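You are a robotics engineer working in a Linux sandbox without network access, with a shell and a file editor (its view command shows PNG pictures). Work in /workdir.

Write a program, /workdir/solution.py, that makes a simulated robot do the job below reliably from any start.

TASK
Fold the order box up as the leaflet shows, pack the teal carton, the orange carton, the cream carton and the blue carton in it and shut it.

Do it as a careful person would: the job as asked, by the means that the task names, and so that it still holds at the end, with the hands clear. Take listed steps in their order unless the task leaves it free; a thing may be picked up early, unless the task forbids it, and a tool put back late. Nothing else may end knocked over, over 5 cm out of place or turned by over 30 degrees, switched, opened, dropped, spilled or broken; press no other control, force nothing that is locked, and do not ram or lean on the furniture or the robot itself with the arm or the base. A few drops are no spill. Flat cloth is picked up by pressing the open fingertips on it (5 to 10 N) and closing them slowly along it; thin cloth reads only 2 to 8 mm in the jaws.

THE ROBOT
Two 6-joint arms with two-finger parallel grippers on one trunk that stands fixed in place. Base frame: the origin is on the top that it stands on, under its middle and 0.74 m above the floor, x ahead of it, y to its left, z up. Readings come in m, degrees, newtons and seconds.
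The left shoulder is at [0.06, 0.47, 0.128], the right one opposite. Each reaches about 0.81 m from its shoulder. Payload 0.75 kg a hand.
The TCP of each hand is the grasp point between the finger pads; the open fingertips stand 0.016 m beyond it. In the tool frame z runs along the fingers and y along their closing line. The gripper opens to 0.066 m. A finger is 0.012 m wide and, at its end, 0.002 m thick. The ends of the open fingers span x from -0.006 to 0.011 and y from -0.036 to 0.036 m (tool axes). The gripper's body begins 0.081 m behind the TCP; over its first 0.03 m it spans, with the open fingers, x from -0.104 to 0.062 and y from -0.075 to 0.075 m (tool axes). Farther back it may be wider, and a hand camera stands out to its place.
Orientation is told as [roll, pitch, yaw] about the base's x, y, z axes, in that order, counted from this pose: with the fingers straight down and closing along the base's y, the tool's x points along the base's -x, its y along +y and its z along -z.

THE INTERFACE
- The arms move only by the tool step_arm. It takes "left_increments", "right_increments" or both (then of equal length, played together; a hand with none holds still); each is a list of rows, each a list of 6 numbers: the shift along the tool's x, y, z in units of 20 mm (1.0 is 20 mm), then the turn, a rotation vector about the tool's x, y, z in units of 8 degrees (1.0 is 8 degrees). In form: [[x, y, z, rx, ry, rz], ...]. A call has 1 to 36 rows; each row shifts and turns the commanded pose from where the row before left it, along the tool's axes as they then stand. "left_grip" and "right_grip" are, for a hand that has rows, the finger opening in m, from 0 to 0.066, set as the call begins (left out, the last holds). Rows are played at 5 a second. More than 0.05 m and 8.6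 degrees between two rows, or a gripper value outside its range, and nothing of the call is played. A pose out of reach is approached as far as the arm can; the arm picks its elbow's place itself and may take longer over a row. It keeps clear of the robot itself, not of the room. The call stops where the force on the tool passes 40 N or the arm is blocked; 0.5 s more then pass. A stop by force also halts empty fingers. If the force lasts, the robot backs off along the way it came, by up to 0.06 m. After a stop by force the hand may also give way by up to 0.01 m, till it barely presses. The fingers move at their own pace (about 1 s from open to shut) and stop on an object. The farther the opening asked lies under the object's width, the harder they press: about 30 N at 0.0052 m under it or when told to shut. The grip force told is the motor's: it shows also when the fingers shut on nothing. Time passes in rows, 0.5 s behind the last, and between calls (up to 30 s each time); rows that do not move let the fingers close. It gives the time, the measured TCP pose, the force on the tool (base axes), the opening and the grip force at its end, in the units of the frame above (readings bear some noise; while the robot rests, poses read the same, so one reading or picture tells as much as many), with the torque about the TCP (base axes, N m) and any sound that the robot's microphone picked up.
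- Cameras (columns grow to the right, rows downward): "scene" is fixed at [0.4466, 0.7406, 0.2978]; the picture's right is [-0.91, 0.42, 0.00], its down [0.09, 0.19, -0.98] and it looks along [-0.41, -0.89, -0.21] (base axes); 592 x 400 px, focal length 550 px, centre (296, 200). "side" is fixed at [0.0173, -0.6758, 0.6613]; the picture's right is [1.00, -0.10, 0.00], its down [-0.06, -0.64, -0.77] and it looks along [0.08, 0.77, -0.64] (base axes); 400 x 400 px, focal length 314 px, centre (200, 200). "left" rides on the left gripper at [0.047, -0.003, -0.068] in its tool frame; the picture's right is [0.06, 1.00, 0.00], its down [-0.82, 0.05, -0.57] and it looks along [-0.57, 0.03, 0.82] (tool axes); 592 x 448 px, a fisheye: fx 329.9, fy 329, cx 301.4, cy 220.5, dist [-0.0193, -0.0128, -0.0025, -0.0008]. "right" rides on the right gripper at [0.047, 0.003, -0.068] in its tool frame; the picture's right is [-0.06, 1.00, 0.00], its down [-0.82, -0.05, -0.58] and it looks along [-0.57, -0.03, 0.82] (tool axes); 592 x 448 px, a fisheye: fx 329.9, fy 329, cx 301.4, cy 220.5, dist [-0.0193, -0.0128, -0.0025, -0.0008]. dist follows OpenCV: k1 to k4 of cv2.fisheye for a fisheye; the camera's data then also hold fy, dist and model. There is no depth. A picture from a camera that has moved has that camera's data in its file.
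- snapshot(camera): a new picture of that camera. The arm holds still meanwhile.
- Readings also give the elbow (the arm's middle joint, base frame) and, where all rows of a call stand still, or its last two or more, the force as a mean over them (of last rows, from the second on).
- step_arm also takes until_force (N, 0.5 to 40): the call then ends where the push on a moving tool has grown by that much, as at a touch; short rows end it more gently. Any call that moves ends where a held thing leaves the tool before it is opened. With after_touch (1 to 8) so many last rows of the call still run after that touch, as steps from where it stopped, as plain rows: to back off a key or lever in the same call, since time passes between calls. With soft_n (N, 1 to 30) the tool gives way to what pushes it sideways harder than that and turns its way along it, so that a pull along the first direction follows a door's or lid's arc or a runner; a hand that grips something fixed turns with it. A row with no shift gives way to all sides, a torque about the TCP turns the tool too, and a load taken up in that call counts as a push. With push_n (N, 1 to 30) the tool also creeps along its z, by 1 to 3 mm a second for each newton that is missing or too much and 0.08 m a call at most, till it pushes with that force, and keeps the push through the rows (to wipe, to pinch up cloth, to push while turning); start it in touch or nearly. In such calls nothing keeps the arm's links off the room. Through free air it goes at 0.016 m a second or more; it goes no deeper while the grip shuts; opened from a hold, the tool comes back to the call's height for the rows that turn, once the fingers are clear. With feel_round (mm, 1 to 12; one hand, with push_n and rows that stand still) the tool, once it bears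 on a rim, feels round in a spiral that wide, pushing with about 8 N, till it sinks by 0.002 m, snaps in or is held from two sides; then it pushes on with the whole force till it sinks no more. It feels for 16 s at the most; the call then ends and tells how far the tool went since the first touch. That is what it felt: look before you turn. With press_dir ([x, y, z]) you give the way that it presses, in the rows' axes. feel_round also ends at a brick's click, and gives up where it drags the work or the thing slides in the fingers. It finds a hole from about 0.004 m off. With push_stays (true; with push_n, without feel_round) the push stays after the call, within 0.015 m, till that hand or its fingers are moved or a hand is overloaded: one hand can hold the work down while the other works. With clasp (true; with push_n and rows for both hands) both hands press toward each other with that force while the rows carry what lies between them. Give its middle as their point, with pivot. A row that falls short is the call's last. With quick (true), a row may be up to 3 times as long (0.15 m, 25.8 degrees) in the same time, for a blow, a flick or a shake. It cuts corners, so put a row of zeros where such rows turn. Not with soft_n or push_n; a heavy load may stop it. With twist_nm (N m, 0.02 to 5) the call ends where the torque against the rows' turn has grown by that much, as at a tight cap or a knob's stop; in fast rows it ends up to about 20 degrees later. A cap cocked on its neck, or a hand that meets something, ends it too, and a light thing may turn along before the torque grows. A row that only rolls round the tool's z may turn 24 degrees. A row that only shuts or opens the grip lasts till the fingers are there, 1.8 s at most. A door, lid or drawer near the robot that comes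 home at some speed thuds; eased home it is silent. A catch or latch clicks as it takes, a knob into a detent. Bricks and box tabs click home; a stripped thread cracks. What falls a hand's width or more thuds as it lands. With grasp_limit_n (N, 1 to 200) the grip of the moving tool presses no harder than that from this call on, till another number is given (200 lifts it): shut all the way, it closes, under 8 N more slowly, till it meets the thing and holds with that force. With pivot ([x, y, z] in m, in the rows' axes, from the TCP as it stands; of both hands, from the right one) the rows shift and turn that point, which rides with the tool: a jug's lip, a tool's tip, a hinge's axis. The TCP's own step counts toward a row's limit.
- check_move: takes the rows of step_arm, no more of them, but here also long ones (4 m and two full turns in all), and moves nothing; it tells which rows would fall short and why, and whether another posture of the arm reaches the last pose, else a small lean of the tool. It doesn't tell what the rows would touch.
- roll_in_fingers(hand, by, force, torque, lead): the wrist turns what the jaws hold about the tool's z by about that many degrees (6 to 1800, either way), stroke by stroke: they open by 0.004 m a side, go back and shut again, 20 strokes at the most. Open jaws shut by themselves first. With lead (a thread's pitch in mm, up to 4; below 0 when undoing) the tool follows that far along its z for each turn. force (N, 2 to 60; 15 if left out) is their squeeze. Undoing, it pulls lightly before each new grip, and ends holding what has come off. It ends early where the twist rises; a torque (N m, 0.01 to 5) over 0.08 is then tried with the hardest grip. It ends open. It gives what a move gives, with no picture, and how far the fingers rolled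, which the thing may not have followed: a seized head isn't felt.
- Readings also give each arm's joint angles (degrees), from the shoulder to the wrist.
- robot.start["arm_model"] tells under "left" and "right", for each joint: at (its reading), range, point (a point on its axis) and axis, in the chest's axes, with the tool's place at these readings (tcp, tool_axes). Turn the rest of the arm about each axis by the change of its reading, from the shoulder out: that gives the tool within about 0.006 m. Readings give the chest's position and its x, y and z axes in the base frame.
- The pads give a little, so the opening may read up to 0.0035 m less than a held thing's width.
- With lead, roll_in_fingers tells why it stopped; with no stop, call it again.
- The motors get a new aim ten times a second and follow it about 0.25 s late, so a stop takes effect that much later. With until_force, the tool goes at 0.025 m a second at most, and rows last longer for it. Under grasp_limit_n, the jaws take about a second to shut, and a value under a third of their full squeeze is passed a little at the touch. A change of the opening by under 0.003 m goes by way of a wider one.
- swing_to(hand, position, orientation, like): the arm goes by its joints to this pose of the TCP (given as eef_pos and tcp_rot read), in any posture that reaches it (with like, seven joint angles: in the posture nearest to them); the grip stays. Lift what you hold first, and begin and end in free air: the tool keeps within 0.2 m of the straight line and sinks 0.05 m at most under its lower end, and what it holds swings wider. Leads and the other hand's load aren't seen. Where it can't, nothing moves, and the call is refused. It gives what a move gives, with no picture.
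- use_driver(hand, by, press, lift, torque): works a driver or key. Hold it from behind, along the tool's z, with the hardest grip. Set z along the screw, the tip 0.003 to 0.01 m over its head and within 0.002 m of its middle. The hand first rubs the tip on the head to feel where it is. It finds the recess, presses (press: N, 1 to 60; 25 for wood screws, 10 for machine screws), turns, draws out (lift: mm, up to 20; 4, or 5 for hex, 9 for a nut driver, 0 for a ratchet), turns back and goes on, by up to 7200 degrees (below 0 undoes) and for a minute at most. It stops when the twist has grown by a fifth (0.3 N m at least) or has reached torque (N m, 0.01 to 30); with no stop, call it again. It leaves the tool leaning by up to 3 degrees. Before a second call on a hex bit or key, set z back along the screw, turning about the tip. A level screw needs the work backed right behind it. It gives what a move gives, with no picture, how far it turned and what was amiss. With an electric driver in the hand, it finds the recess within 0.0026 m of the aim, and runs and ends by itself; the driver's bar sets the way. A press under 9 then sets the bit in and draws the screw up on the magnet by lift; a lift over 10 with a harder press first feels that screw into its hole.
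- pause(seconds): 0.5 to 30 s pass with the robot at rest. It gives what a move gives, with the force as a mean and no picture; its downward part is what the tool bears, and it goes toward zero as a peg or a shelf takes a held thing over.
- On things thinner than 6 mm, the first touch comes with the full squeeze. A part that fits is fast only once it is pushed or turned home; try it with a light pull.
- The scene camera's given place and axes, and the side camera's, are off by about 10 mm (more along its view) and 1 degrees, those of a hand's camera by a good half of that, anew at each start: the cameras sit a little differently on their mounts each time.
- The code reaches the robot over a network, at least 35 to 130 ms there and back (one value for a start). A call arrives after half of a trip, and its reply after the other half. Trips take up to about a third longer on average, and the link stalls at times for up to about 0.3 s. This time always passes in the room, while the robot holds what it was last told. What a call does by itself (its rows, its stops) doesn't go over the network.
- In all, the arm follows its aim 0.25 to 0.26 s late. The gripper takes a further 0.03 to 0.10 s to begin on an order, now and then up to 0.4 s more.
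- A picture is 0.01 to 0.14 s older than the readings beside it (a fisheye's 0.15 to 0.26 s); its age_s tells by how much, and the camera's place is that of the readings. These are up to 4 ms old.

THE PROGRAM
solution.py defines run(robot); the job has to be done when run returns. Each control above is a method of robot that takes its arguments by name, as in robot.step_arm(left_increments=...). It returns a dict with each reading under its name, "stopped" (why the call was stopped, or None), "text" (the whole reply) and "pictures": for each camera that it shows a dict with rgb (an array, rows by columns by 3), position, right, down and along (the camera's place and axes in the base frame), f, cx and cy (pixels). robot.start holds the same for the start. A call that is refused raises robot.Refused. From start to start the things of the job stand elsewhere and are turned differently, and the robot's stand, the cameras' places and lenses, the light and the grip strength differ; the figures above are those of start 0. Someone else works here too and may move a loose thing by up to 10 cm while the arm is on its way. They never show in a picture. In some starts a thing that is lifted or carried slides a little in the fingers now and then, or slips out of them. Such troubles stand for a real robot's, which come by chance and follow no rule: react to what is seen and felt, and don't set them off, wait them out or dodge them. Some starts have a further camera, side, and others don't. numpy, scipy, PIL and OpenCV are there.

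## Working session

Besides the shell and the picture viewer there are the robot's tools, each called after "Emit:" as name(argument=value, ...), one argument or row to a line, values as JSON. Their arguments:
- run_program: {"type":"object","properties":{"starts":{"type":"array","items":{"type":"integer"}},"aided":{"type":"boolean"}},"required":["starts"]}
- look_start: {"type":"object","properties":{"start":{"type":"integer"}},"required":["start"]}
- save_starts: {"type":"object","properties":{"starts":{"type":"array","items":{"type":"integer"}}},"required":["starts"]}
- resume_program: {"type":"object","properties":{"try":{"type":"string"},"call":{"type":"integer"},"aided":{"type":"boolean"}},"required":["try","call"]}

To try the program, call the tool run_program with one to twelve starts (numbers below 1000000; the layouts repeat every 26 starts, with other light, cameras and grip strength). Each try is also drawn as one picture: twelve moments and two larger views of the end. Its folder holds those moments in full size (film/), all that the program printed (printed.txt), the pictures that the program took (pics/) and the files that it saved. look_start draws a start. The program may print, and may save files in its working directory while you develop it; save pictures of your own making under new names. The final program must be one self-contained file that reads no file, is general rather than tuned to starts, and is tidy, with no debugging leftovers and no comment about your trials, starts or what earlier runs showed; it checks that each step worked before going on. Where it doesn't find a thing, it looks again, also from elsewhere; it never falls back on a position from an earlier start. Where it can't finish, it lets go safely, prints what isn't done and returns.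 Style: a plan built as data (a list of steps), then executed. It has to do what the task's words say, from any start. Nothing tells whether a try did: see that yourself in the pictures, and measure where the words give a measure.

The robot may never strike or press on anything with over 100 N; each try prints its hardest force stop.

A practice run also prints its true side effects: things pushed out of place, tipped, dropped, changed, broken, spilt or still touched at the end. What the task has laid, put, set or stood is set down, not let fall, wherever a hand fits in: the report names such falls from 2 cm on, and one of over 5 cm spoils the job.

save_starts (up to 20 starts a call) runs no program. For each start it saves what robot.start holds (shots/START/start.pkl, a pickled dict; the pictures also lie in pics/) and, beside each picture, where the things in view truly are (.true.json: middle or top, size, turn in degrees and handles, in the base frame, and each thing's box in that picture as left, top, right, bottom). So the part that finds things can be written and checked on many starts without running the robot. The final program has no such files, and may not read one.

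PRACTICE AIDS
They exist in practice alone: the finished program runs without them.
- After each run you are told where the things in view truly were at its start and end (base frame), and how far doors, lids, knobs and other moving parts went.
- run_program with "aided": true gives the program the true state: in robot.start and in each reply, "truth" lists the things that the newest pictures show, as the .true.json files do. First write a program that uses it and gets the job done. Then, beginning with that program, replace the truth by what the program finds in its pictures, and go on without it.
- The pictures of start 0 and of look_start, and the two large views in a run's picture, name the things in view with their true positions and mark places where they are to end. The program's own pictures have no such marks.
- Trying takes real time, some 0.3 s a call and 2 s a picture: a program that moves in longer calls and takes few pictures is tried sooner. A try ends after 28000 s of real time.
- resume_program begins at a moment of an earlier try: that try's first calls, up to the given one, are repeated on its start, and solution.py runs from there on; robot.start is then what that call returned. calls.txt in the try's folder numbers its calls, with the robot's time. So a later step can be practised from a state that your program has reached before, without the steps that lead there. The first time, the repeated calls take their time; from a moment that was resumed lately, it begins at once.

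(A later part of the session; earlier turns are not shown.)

```bash
cd /workdir; ls; ls dev; wc -l dev/*.py
```

```text
dev
old
pics
runs
shots
solution.py
start0
tmp
__pycache__
cam0.py
coll.py
cover.py
devlib.py
fake.py
hand.py
kin.py
layouts.py
lib0.py
mont.py
p1_base.py
p2_arm.py
p3_box.py
p4_vision.py
p5_room.py
p6_ways.py
p7_job.py
p8_plan.py
plot.py
probe_fit.py
probe_fit2.py
search.py
smap.py
st.py
station.py
survey0.py
tops.py
x_fold.py
    13 dev/cam0.py
    47 dev/coll.py
    11 dev/cover.py
    96 dev/devlib.py
    55 dev/fake.py
    17 dev/hand.py
    25 dev/kin.py
    28 dev/layouts.py
    55 dev/lib0.py
    13 dev/mont.py
   110 dev/p1_base.py
   247 dev/p2_arm.py
    72 dev/p3_box.py
   183 dev/p4_vision.py
   237 dev/p5_room.py
   213 dev/p6_ways.py
   377 dev/p7_job.py
    33 dev/p8_plan.py
    10 dev/plot.py
    17 dev/probe_fit.py
    21 dev/probe_fit2.py
    96 dev/search.py
     7 dev/smap.py
     9 dev/st.py
    36 dev/station.py
    27 dev/survey0.py
    18 dev/tops.py
    75 dev/x_fold.py
  2148 total
```

```bash
cd /workdir; cat dev/p1_base.py dev/p2_arm.py dev/p3_box.py
```

```text
import collections
import copy
import itertools
import re

import numpy as np
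import cv2
from scipy.ndimage import gaussian_filter, map_coordinates
from scipy.optimize import least_squares
from scipy.spatial import cKDTree
from scipy.spatial.transform import Rotation

HANDS = ("left", "right")
DOWN = np.diag([-1.0, 1.0, -1.0])
UP = np.array([0.0, 0.0, 1.0])
TIP = np.array([0.0038, 0.0, 0.016])  # middle of the fingertips, in the tool frame
OPEN = 0.066


class Trouble(Exception):
    """A step that cannot be finished."""


# ---------------------------------------------------------------- geometry

def turn(axis, angle):
    """Rotation matrix about a unit axis; the angle is in radians."""
    x, y, z = axis
    c, s = np.cos(angle), np.sin(angle)
    d = 1 - c
    return np.array([[c + x * x * d, x * y * d - z * s, x * z * d + y * s],
                     [x * y * d + z * s, c + y * y * d, y * z * d - x * s],
                     [x * z * d - y * s, y * z * d + x * s, c + z * z * d]])


def rot_x(degrees):
    return turn((1, 0, 0), np.radians(degrees))


def rot_y(degrees):
    return turn((0, 1, 0), np.radians(degrees))


def rot_z(degrees):
    return turn((0, 0, 1), np.radians(degrees))


def exp_rot(vector):
    angle = np.sqrt(vector @ vector)
    return turn(vector / angle, angle) if angle > 1e-12 else np.eye(3)


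def log_rot(matrix):
    skew = np.array([matrix[2, 1] - matrix[1, 2], matrix[0, 2] - matrix[2, 0], matrix[1, 0] - matrix[0, 1]]) / 2
    sine, cosine = np.sqrt(skew @ skew), (np.trace(matrix) - 1) / 2
    if cosine < -0.9:
        return Rotation.from_matrix(matrix).as_rotvec()
    return skew * (np.arctan2(sine, cosine) / sine if sine > 1e-12 else 1.0)


def nearest_rotation(matrix):
    u, _, v = np.linalg.svd(matrix)
    return u @ v


def wrap(degrees, period=360.0):
    return (degrees + period / 2) % period - period / 2


def hand_rot(heading, lean=0.0, spin=0.0):
    """Tool axes: the fingers lean from straight down toward the heading, then spin about themselves."""
    return rot_z(heading) @ rot_y(-lean) @ DOWN @ rot_z(spin)


class Pose:
    """A place p with axes R; as the aim of a hand, also the force that the hand is to exert there."""

    def __init__(self, p, R=np.eye(3), push=(0, 0, 0)):
        self.p, self.R, self.push = np.asarray(p, float), R, np.asarray(push, float)

    def __matmul__(self, other):
        if isinstance(other, Pose):
            return Pose(self.p + self.R @ other.p, self.R @ other.R, self.R @ other.push)
        return np.asarray(other, float) @ self.R.T + self.p

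    def inv(self):
        return Pose(-self.R.T @ self.p, self.R.T)

    def shifted(self, by):
        return Pose(self.p + by, self.R, self.push)

    def pressing(self, newtons):
        return Pose(self.p, self.R, -newtons * UP)

    def toward(self, other, part):
        return Pose(self.p + (other.p - self.p) * part, self.R @ exp_rot(log_rot(self.R.T @ other.R) * part),
                    self.push + (other.push - self.push) * part)

    def gap(self, other):
        """Distance in m and angle in degrees."""
        return np.linalg.norm(other.p - self.p), np.degrees(np.linalg.norm(log_rot(self.R.T @ other.R)))

    @property
    def yaw(self):
        return np.degrees(np.arctan2(self.R[1, 0], self.R[0, 0]))


def on_table(x, y, yaw):
    return Pose([x, y, 0.0], rot_z(yaw))


# ---------------------------------------------------------------- arms

JOINTS = [0, 1, 3, 4, 5, 6]  # the third reading is no joint
UPPER_ARM, FOREARM, HAND_LENGTH, CRANK = 0.3059, 0.3, 0.2, np.radians(11.24)


class Arm:
    """One arm: its chain of joints, where it truly is for given readings, and how it trails its command."""

    def __init__(self, name, start):
        model, chest = start["arm_model"][name], np.array(start["chest position"])
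        self.name = name
        self.at = np.radians(np.array(model["at"])[JOINTS])
        self.points = np.array(model["point"])[JOINTS] + chest
        self.axes = np.array(model["axis"])[JOINTS]
        self.axes /= np.linalg.norm(self.axes, axis=1)[:, None]
        self.limits = np.radians(np.array(model["range"])[JOINTS]) + np.radians([2.5, -2.5])
        self.rest = Pose(np.array(model["tcp"]) + chest, nearest_rotation(np.array(model["tool_axes"]).T))
        self.shoulder = self.chain(np.zeros(6))[2][1]
        side = 1 if name == "left" else -1
        self.nominal_mount = Pose([0.047, -0.003 * side, -0.068], rot_z(90 - 3.4 * side) @ rot_x(-35.1))
        self.errors = np.zeros(len(ERROR_SPREAD))
        self.trailing = []
        self.friction, self.bias = FRICTION.copy(), np.zeros(6)
        self.way = np.zeros(6)
        self.read(start)
        self.resync()

    def chain(self, q):
        """Tool pose, joint axes and joint points for joint angles q."""
        R, t, axes, points = np.eye(3), np.zeros(3), np.empty((6, 3)), np.empty((6, 3))
        for i in range(6):
            axes[i], points[i] = R @ self.axes[i], R @ self.points[i] + t
            R = R @ turn(self.axes[i], q[i] - self.at[i])
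            t = points[i] - R @ self.points[i]
        return Pose(t, R) @ self.rest, axes, points

    def weight_torque(self, q):
        """Rough torque of the arm's own weight about each joint."""
        tool, axes, points = self.chain(q)
        masses = [(1.0, (points[1] + points[2]) / 2, 1), (0.8, (points[2] + points[4]) / 2, 3),
                  (0.9, (points[4] + tool.p) / 2 - 0.01 * tool.R[:, 0], 5)]
        torque = np.zeros(6)
        for mass, centre, last in masses:
            lever = centre - points[:last + 1]
            torque[:last + 1] += 9.8 * mass * (lever[:, 0] * axes[:last + 1, 1] - lever[:, 1] * axes[:last + 1, 0])
        return torque

    def deviation(self, torque, way, errors):
        """How far the true joint angles lie from their readings: offset, flex and play."""
        loaded = np.tanh(torque / PLAY_TORQUE)
        return errors[:6] + errors[12:18] * torque + errors[18:24] * (loaded - way * (1 - loaded ** 2))

    def mount(self, errors=None):
        errors = self.errors if errors is None else errors
        return Pose(self.nominal_mount.p + errors[6:9], exp_rot(errors[9:12]) @ self.nominal_mount.R)

    def true_tool(self, q, way):
        return self.chain(q + self.deviation(self.weight_torque(q), way, self.errors))[0]

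    def solve(self, tool, q):
        """Joint angles near q that put the chain's tool at a pose, and what is left over."""
        q = q.copy()
        for _ in range(40):
            now, axes, points = self.chain(q)
            miss = np.r_[tool.p - now.p, 0.2 * log_rot(tool.R @ now.R.T)]
            if np.abs(miss).max() < 2e-6:
                break
            jac = np.vstack([np.cross(axes, now.p - points).T, 0.2 * axes.T])
            step = np.linalg.solve(jac.T @ jac + 1e-6 * np.eye(6), jac.T @ miss)
            q += step * min(1.0, 0.3 / np.abs(step).max())
        return q, np.linalg.norm(miss)

    def joints_for(self, tip, q, way):
        """Readings at which the fingertips truly stand at a pose."""
        off = self.deviation(self.weight_torque(q), way, self.errors)
        true, miss = self.solve(tip @ Pose(-TIP), q + off)
        q = true - self.deviation(self.weight_torque(true), way, self.errors)
        if miss > 1e-3 or np.any(q < self.limits[:, 0]) or np.any(q > self.limits[:, 1]):
            raise Trouble(f"the {self.name} arm does not reach {np.round(tip.p, 3)} (joints {np.degrees(q).round()})")
        return q

    def postures(self, P, R):
        """Rough joint angles along runs of fingertip places and axes, for the better wrist flip, and their margin in degrees."""
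        sign, wrist = self.axes[0, 2], P + R @ (-TIP - [0, 0, HAND_LENGTH]) - self.shoulder
        bend = np.arccos(np.clip(((wrist ** 2).sum(axis=-1) - UPPER_ARM ** 2 - FOREARM ** 2) / (2 * UPPER_ARM * FOREARM), -1, 1))
        lift = (np.arctan2(np.hypot(wrist[..., 0], wrist[..., 1]), wrist[..., 2])
                - np.arctan2(FOREARM * np.sin(bend), UPPER_ARM + FOREARM * np.cos(bend)))
        heading = np.arctan2(wrist[..., 1], wrist[..., 0])
        c, s, C, S = (f(angle)[..., None] for angle in (heading, lift + bend) for f in (np.cos, np.sin))
        outward, y = c * R[..., 0, :] + s * R[..., 1, :], c * R[..., 1, :] - s * R[..., 0, :]
        x, z = C * outward - S * R[..., 2, :], S * outward + C * R[..., 2, :]
        q = np.stack([sign * heading, lift - CRANK, bend + CRANK, sign * np.arctan2(y[..., 2], x[..., 2]),
                      np.arccos(np.clip(z[..., 2], -1, 1)), sign * np.arctan2(z[..., 1], -z[..., 0])], axis=-1)
        q = wrap(np.array([q, q * [1, 1, 1, 1, -1, 1] + np.pi * np.array([0, 0, 0, 1, 0, 1])]), 2 * np.pi)
        q[..., 1:, :] = q[..., :1, :] + np.cumsum(wrap(np.diff(q, axis=-2), 2 * np.pi), axis=-2)
        margin = np.minimum(q - self.limits[:, 0], self.limits[:, 1] - q).min(axis=-1)
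        margin = np.degrees(np.minimum(margin, np.minimum(np.abs(q[..., 4]) - 0.22, bend / 2 - 0.1)).min(axis=-1))
        flipped = np.diff(np.minimum(margin, 25) - np.abs(q[..., 3]).max(axis=-1), axis=0)[0] > 0
        return np.where(flipped[..., None, None], q[1], q[0]), np.where(flipped, margin[1], margin[0])

    def joints_along(self, *tips):
        return self.postures(np.array([tip.p for tip in tips]), np.array([tip.R for tip in tips]))[0]

    def read(self, reply):
        name = self.name
        self.reading = Pose(reply[name + "_eef_pos"],
                            Rotation.from_euler("xyz", reply[name + "_tcp_rot"], degrees=True).as_matrix() @ DOWN)
        self.angles = reply[name + "_joint angles"]
        q = np.radians(np.array(self.angles)[JOINTS])
        self.q = (q + self.solve(self.reading, q)[0]) / 2
        self.force = np.array(reply[name + "_wrist_force"])
        self.width = reply[name + "_grip_width"]
        self.squeeze = reply[name + "_grasp_force"]

    def resync(self):
        """Takes the measured pose as the commanded one."""
        self.command, self.q_command, self.q_goal = self.reading, self.q.copy(), self.q.copy()
        self.goal = self.tip

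    @property
    def tip(self):
        return self.true_tool(self.q, self.way) @ Pose(TIP)

    @property
    def camera(self):
        return self.true_tool(self.q, self.way) @ self.mount()

    def effort(self, tip, q):
        """How far the soft joints have to be led on for the fingertips to exert their push."""
        _, axes, points = self.chain(q)
        return np.cross(axes, tip.p - points) @ tip.push / STIFFNESS

    def commands_for(self, tips):
        """Joint commands that lead the fingertips through poses, ahead by the friction and the sag."""
        q, way, anchor, plan = self.q_goal, self.way, self.q_goal + self.effort(self.goal, self.q_goal), []
        for tip in tips:
            q = self.joints_for(tip, q, way)
            led = q + self.effort(tip, q)
            moved = np.abs(led - anchor) > np.radians(0.12)
            way, anchor = np.where(moved, np.sign(led - anchor), way), np.where(moved, led, anchor)
            plan.append((tip, q, way, led + self.friction * way - SAG * self.weight_torque(q) + self.bias))
        return plan

    def rows_to(self, q):
        """How many rows it takes to bring the command to these joint angles."""
        return int((self.command.gap(self.chain(q)[0]) / np.array([0.049, 8.5])).max()) + 1

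    def learn_trailing(self):
        """Refits friction and bias from how far the arm came to rest behind its command in free air."""
        self.trailing.append((self.way.copy(), self.q_command - self.q + SAG * self.weight_torque(self.q)))
        way, behind = (np.array(column) for column in zip(*self.trailing))
        for i in range(6):
            rows = np.vstack([np.c_[way[:, i], np.ones(len(way))], np.diag([2.0, 1.0])])
            self.friction[i], self.bias[i] = np.linalg.lstsq(rows, np.r_[behind[:, i], 2 * FRICTION[i], 0], rcond=None)[0]


FRICTION = np.radians([0.33, 0.48, 0.5, 0.15, 0.15, 0.3])
SAG = np.radians([0.0, 0.08, 0.11, 0.3, 0.0, 0.0])  # per N m
STIFFNESS = np.array([95.0, 250.0, 240.0, 70.0, 80.0, 40.0])  # N m per radian
PLAY_TORQUE = np.array([0.3, 0.3, 0.3, 0.08, 0.1, 0.03])
ERROR_SPREAD = np.r_[np.radians([1.0, 1.0, 1.0, 2.0, 2.0, 2.0]), [0.005] * 3, np.radians([0.7] * 3),
                     np.radians([0.01, 0.08, 0.15, 0.6, 0.5, 0.1]), np.radians([0.2, 0.05, 0.05, 0.3, 0.3, 0.3])]


class Rig:
    """Both arms, moved through true fingertip poses."""

    def __init__(self, robot):
        self.robot = robot
        self.arms = {name: Arm(name, robot.start) for name in HANDS}

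    def take(self, reply):
        for arm in self.arms.values():
            arm.read(reply)
        return reply

    def move(self, paths, grip=None, pace=0.02, swing=6.0, wait=0, **options):
        """Leads each arm in paths through its list of poses, in step."""
        tips = {arm: [] for arm in paths}
        last = {arm: arm.goal for arm in paths}
        for i in range(max(len(path) for path in paths.values())):
            aims = {arm: path[min(i, len(path) - 1)] for arm, path in paths.items()}
            gaps = np.array([[*last[arm].gap(aims[arm]), np.linalg.norm(aims[arm].push - last[arm].push),
                              np.ptp(arm.joints_along(last[arm], aims[arm]), axis=0).max()] for arm in paths])
            count = max(1, int(np.ceil((gaps / [pace, swing, 6.5, 0.18]).max() - 1e-6)))
            for arm in paths:
                tips[arm] += [last[arm].toward(aims[arm], k / count) for k in range(1, count + 1)]
            last = aims
        plans = {arm: arm.commands_for(tips[arm] + [last[arm]] * wait) for arm in paths}
        for first in range(0, len(next(iter(plans.values()))), 34):
            self.play({arm: plan[first:first + 34] for arm, plan in plans.items()}, grip or {}, options)

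    def play(self, plans, grip, options):
        """Sends one call. A card that slips from between the fingers ends it early; the rest is then sent anew."""
        call, count = dict(options), max(arm.rows_to(plan[0][3]) for arm, plan in plans.items())
        for arm, plan in plans.items():
            first = arm.chain(plan[0][3])[0]
            aims = [arm.command.toward(first, k / count) for k in range(1, count)] + [arm.chain(row[3])[0] for row in plan]
            steps = [a.inv() @ b for a, b in zip([arm.command] + aims, aims)]
            call[arm.name + "_increments"] = [np.r_[step.p / 0.02, np.degrees(log_rot(step.R)) / 8].tolist() for step in steps]
            arm.command, (arm.goal, arm.q_goal, arm.way, arm.q_command) = aims[-1], plan[-1]
            if arm in grip:
                call[arm.name + "_grip"] = float(grip[arm])
        reply = self.take(self.robot.step_arm(**call))
        slipped = re.search(r"row (\d+).*held thing left", reply["stopped"] or "")
        if slipped:
            rest = {arm: plan[min(max(int(slipped[1]) - count, 0), len(plan) - 1):] for arm, plan in plans.items()}
            for arm in self.arms.values():
                arm.command = arm.reading
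                rest.setdefault(arm, [(arm.goal, arm.q_goal, arm.way, arm.q_command)] * max(map(len, rest.values())))
            return self.play(rest, grip, options)
        if reply["stopped"] or "out of reach" in reply["text"]:
            for arm in self.arms.values() if reply["stopped"] else plans:
                arm.resync()
            raise Trouble(f"a move was cut short: {reply['stopped'] or 'out of reach'}")
        for arm in plans:
            if np.abs(arm.q - arm.q_goal).max() > 0.2:
                arm.q_goal = arm.joints_for(arm.goal, arm.q, arm.way)

    def sync(self, arm):
        """Makes the commanded pose a known one. The arm has to be in free air."""
        aim = arm.chain(arm.q - SAG * arm.weight_torque(arm.q))[0]
        angles = Rotation.from_matrix(aim.R @ DOWN).as_euler("xyz", degrees=True)
        self.take(self.robot.swing_to(hand=arm.name, position=aim.p.tolist(), orientation=angles.tolist(), like=list(arm.angles)))
        arm.resync()
        arm.command = aim

    def swing(self, arm, tip, q):
        """Goes through free air by the joints to a fingertip pose, in the posture nearest to q."""
        q = arm.joints_for(tip, q, arm.way)
        way = np.where(np.abs(q - arm.q) > 0.02, np.sign(q - arm.q), arm.way)
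        command = q + arm.friction * way - SAG * arm.weight_torque(q) + arm.bias
        aim = arm.chain(command)[0]
        angles = Rotation.from_matrix(aim.R @ DOWN).as_euler("xyz", degrees=True)
        reply = self.take(self.robot.swing_to(hand=arm.name, position=aim.p.tolist(), orientation=angles.tolist(),
                                              like=np.insert(np.degrees(command), 2, 0).tolist()))
        if reply["stopped"] or np.abs(arm.q - q).max() > 0.2:
            for each in self.arms.values():
                each.resync()
            raise Trouble(f"the {arm.name} arm did not arrive")
        arm.goal, arm.q_goal, arm.way, arm.command, arm.q_command = tip, q, way, aim, command

    def picture(self, camera):
        return self.robot.snapshot(camera=camera)["pictures"][camera]


# ---------------------------------------------------------------- the box
# Box frame: the origin lies under the middle of the floor, u (x) runs to the box's right, v (y) toward its lid.

CARD = 0.003
HALF_WIDTH, HALF_DEPTH, WALL = 0.0965, 0.0715, 0.048


def mirrored(half):
    return half + [(-u, v) for u, v in half[::-1]]


def make_panels():
    """name: (parent, point on the crease, axis that folds it up, outline counter-clockwise), lying flat, in m."""
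    panels = {
        "floor": (None, (0, 0), (1, 0), mirrored([(96.5, -71.5), (96.5, 71.5)])),
        "front": ("floor", (0, -71.5), (-1, 0), mirrored([(97, -119.6), (97, -71.5)])),
        "top": ("front", (0, -119.6), (-1, 0), mirrored([(94.3, -126.6), (94.3, -119.6)])),
        "inner": ("top", (0, -126.6), (-1, 0), mirrored(
            [(37, -172.6), (38, -175.8), (69, -175.8), (70, -172.6), (90.8, -172.6), (94, -126.6)])),
        "back": ("floor", (0, 71.5), (1, 0), mirrored([(96.5, 71.5), (96.5, 119.6)])),
        "lid": ("back", (0, 119.6), (1, 0), mirrored([(92.2, 119.6), (92.2, 252.7)])),
        "flap": ("lid", (0, 252.7), (1, 0), mirrored([(86.8, 252.7), (75.5, 292.3)])),
    }
    right = {
        "side": ("floor", (96.5, 0), (0, -1), [(96.5, -68.3), (144.5, -68.3), (144.5, 68.3), (96.5, 68.3)]),
        "front ear": ("side", (0, -68.3), (-1, 0),
                      [(99.8, -128.4), (132.5, -128.4), (142.6, -108.3), (142.6, -68.3), (99.8, -68.3)]),
        "back ear": ("side", (0, 68.3), (1, 0),
                     [(99.6, 68.3), (142.6, 68.3), (142.6, 104), (132.4, 123.8), (99.6, 123.8)]),
        "wing": ("lid", (92.2, 0), (0, -1),
                 [(92.2, 126), (100, 127.5), (108, 133), (120, 146), (132, 169.5), (132, 230), (92.2, 245.8)]),
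    }
    for name, (parent, point, axis, outline) in right.items():
        for side, sign in (("right ", 1), ("left ", -1)):
            panels[side + name] = (side + parent if parent == "side" else parent, (point[0] * sign, point[1]),
                                   (axis[0], axis[1] * sign), [(u * sign, v) for u, v in outline[::sign]])
    return {name: (parent, np.r_[np.array(point) / 1000, CARD / 2], np.r_[axis, 0.0], np.array(outline) / 1000)
            for name, (parent, point, axis, outline) in panels.items()}


PANELS = make_panels()
SLOTS = [np.array([(a, -67), (a, -62.7), (b, -62.7), (b, -67)]) / 1000 for a, b in ((35.8, 71.5), (-71.5, -35.8))]


def panel_poses(angles):
    """Where each panel's flat outline goes when the creases stand at these angles (degrees; 0 if left out)."""
    poses = {}
    for name, (parent, point, axis, _) in PANELS.items():
        R = turn(axis, np.radians(angles.get(name, 0.0)))
        poses[name] = (poses[parent] if parent else Pose([0, 0, 0])) @ Pose(point - R @ point, R)
    return poses


def cut_edges():
    """Points along the cut edges: panel number, place on the flat sheet, outward normal."""
    rows = []
    for number, (name, (parent, point, axis, outline)) in enumerate(PANELS.items()):
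        creases = [(point, axis)] * bool(parent) + [(p, a) for up, p, a, _ in PANELS.values() if up == name]
        for ring in [outline] + (SLOTS if name == "floor" else []):
            for a, b in zip(ring, np.roll(ring, -1, axis=0)):
                length = np.linalg.norm(b - a)
                along = (b - a) / length
                if any(abs((a - p[:2]) @ [x[1], -x[0]]) + abs((b - p[:2]) @ [x[1], -x[0]]) < 1e-4 for p, x in creases):
                    continue
                rows += [(number, *(a + along * t), along[1], -along[0]) for t in np.arange(0.003, length - 0.002, 0.003)]
    rows = np.array(rows)
    return rows[:, 0].astype(int), rows[:, 1:3], rows[:, 3:5]


EDGE_PANEL, EDGE_PLACE, EDGE_NORMAL = cut_edges()
```

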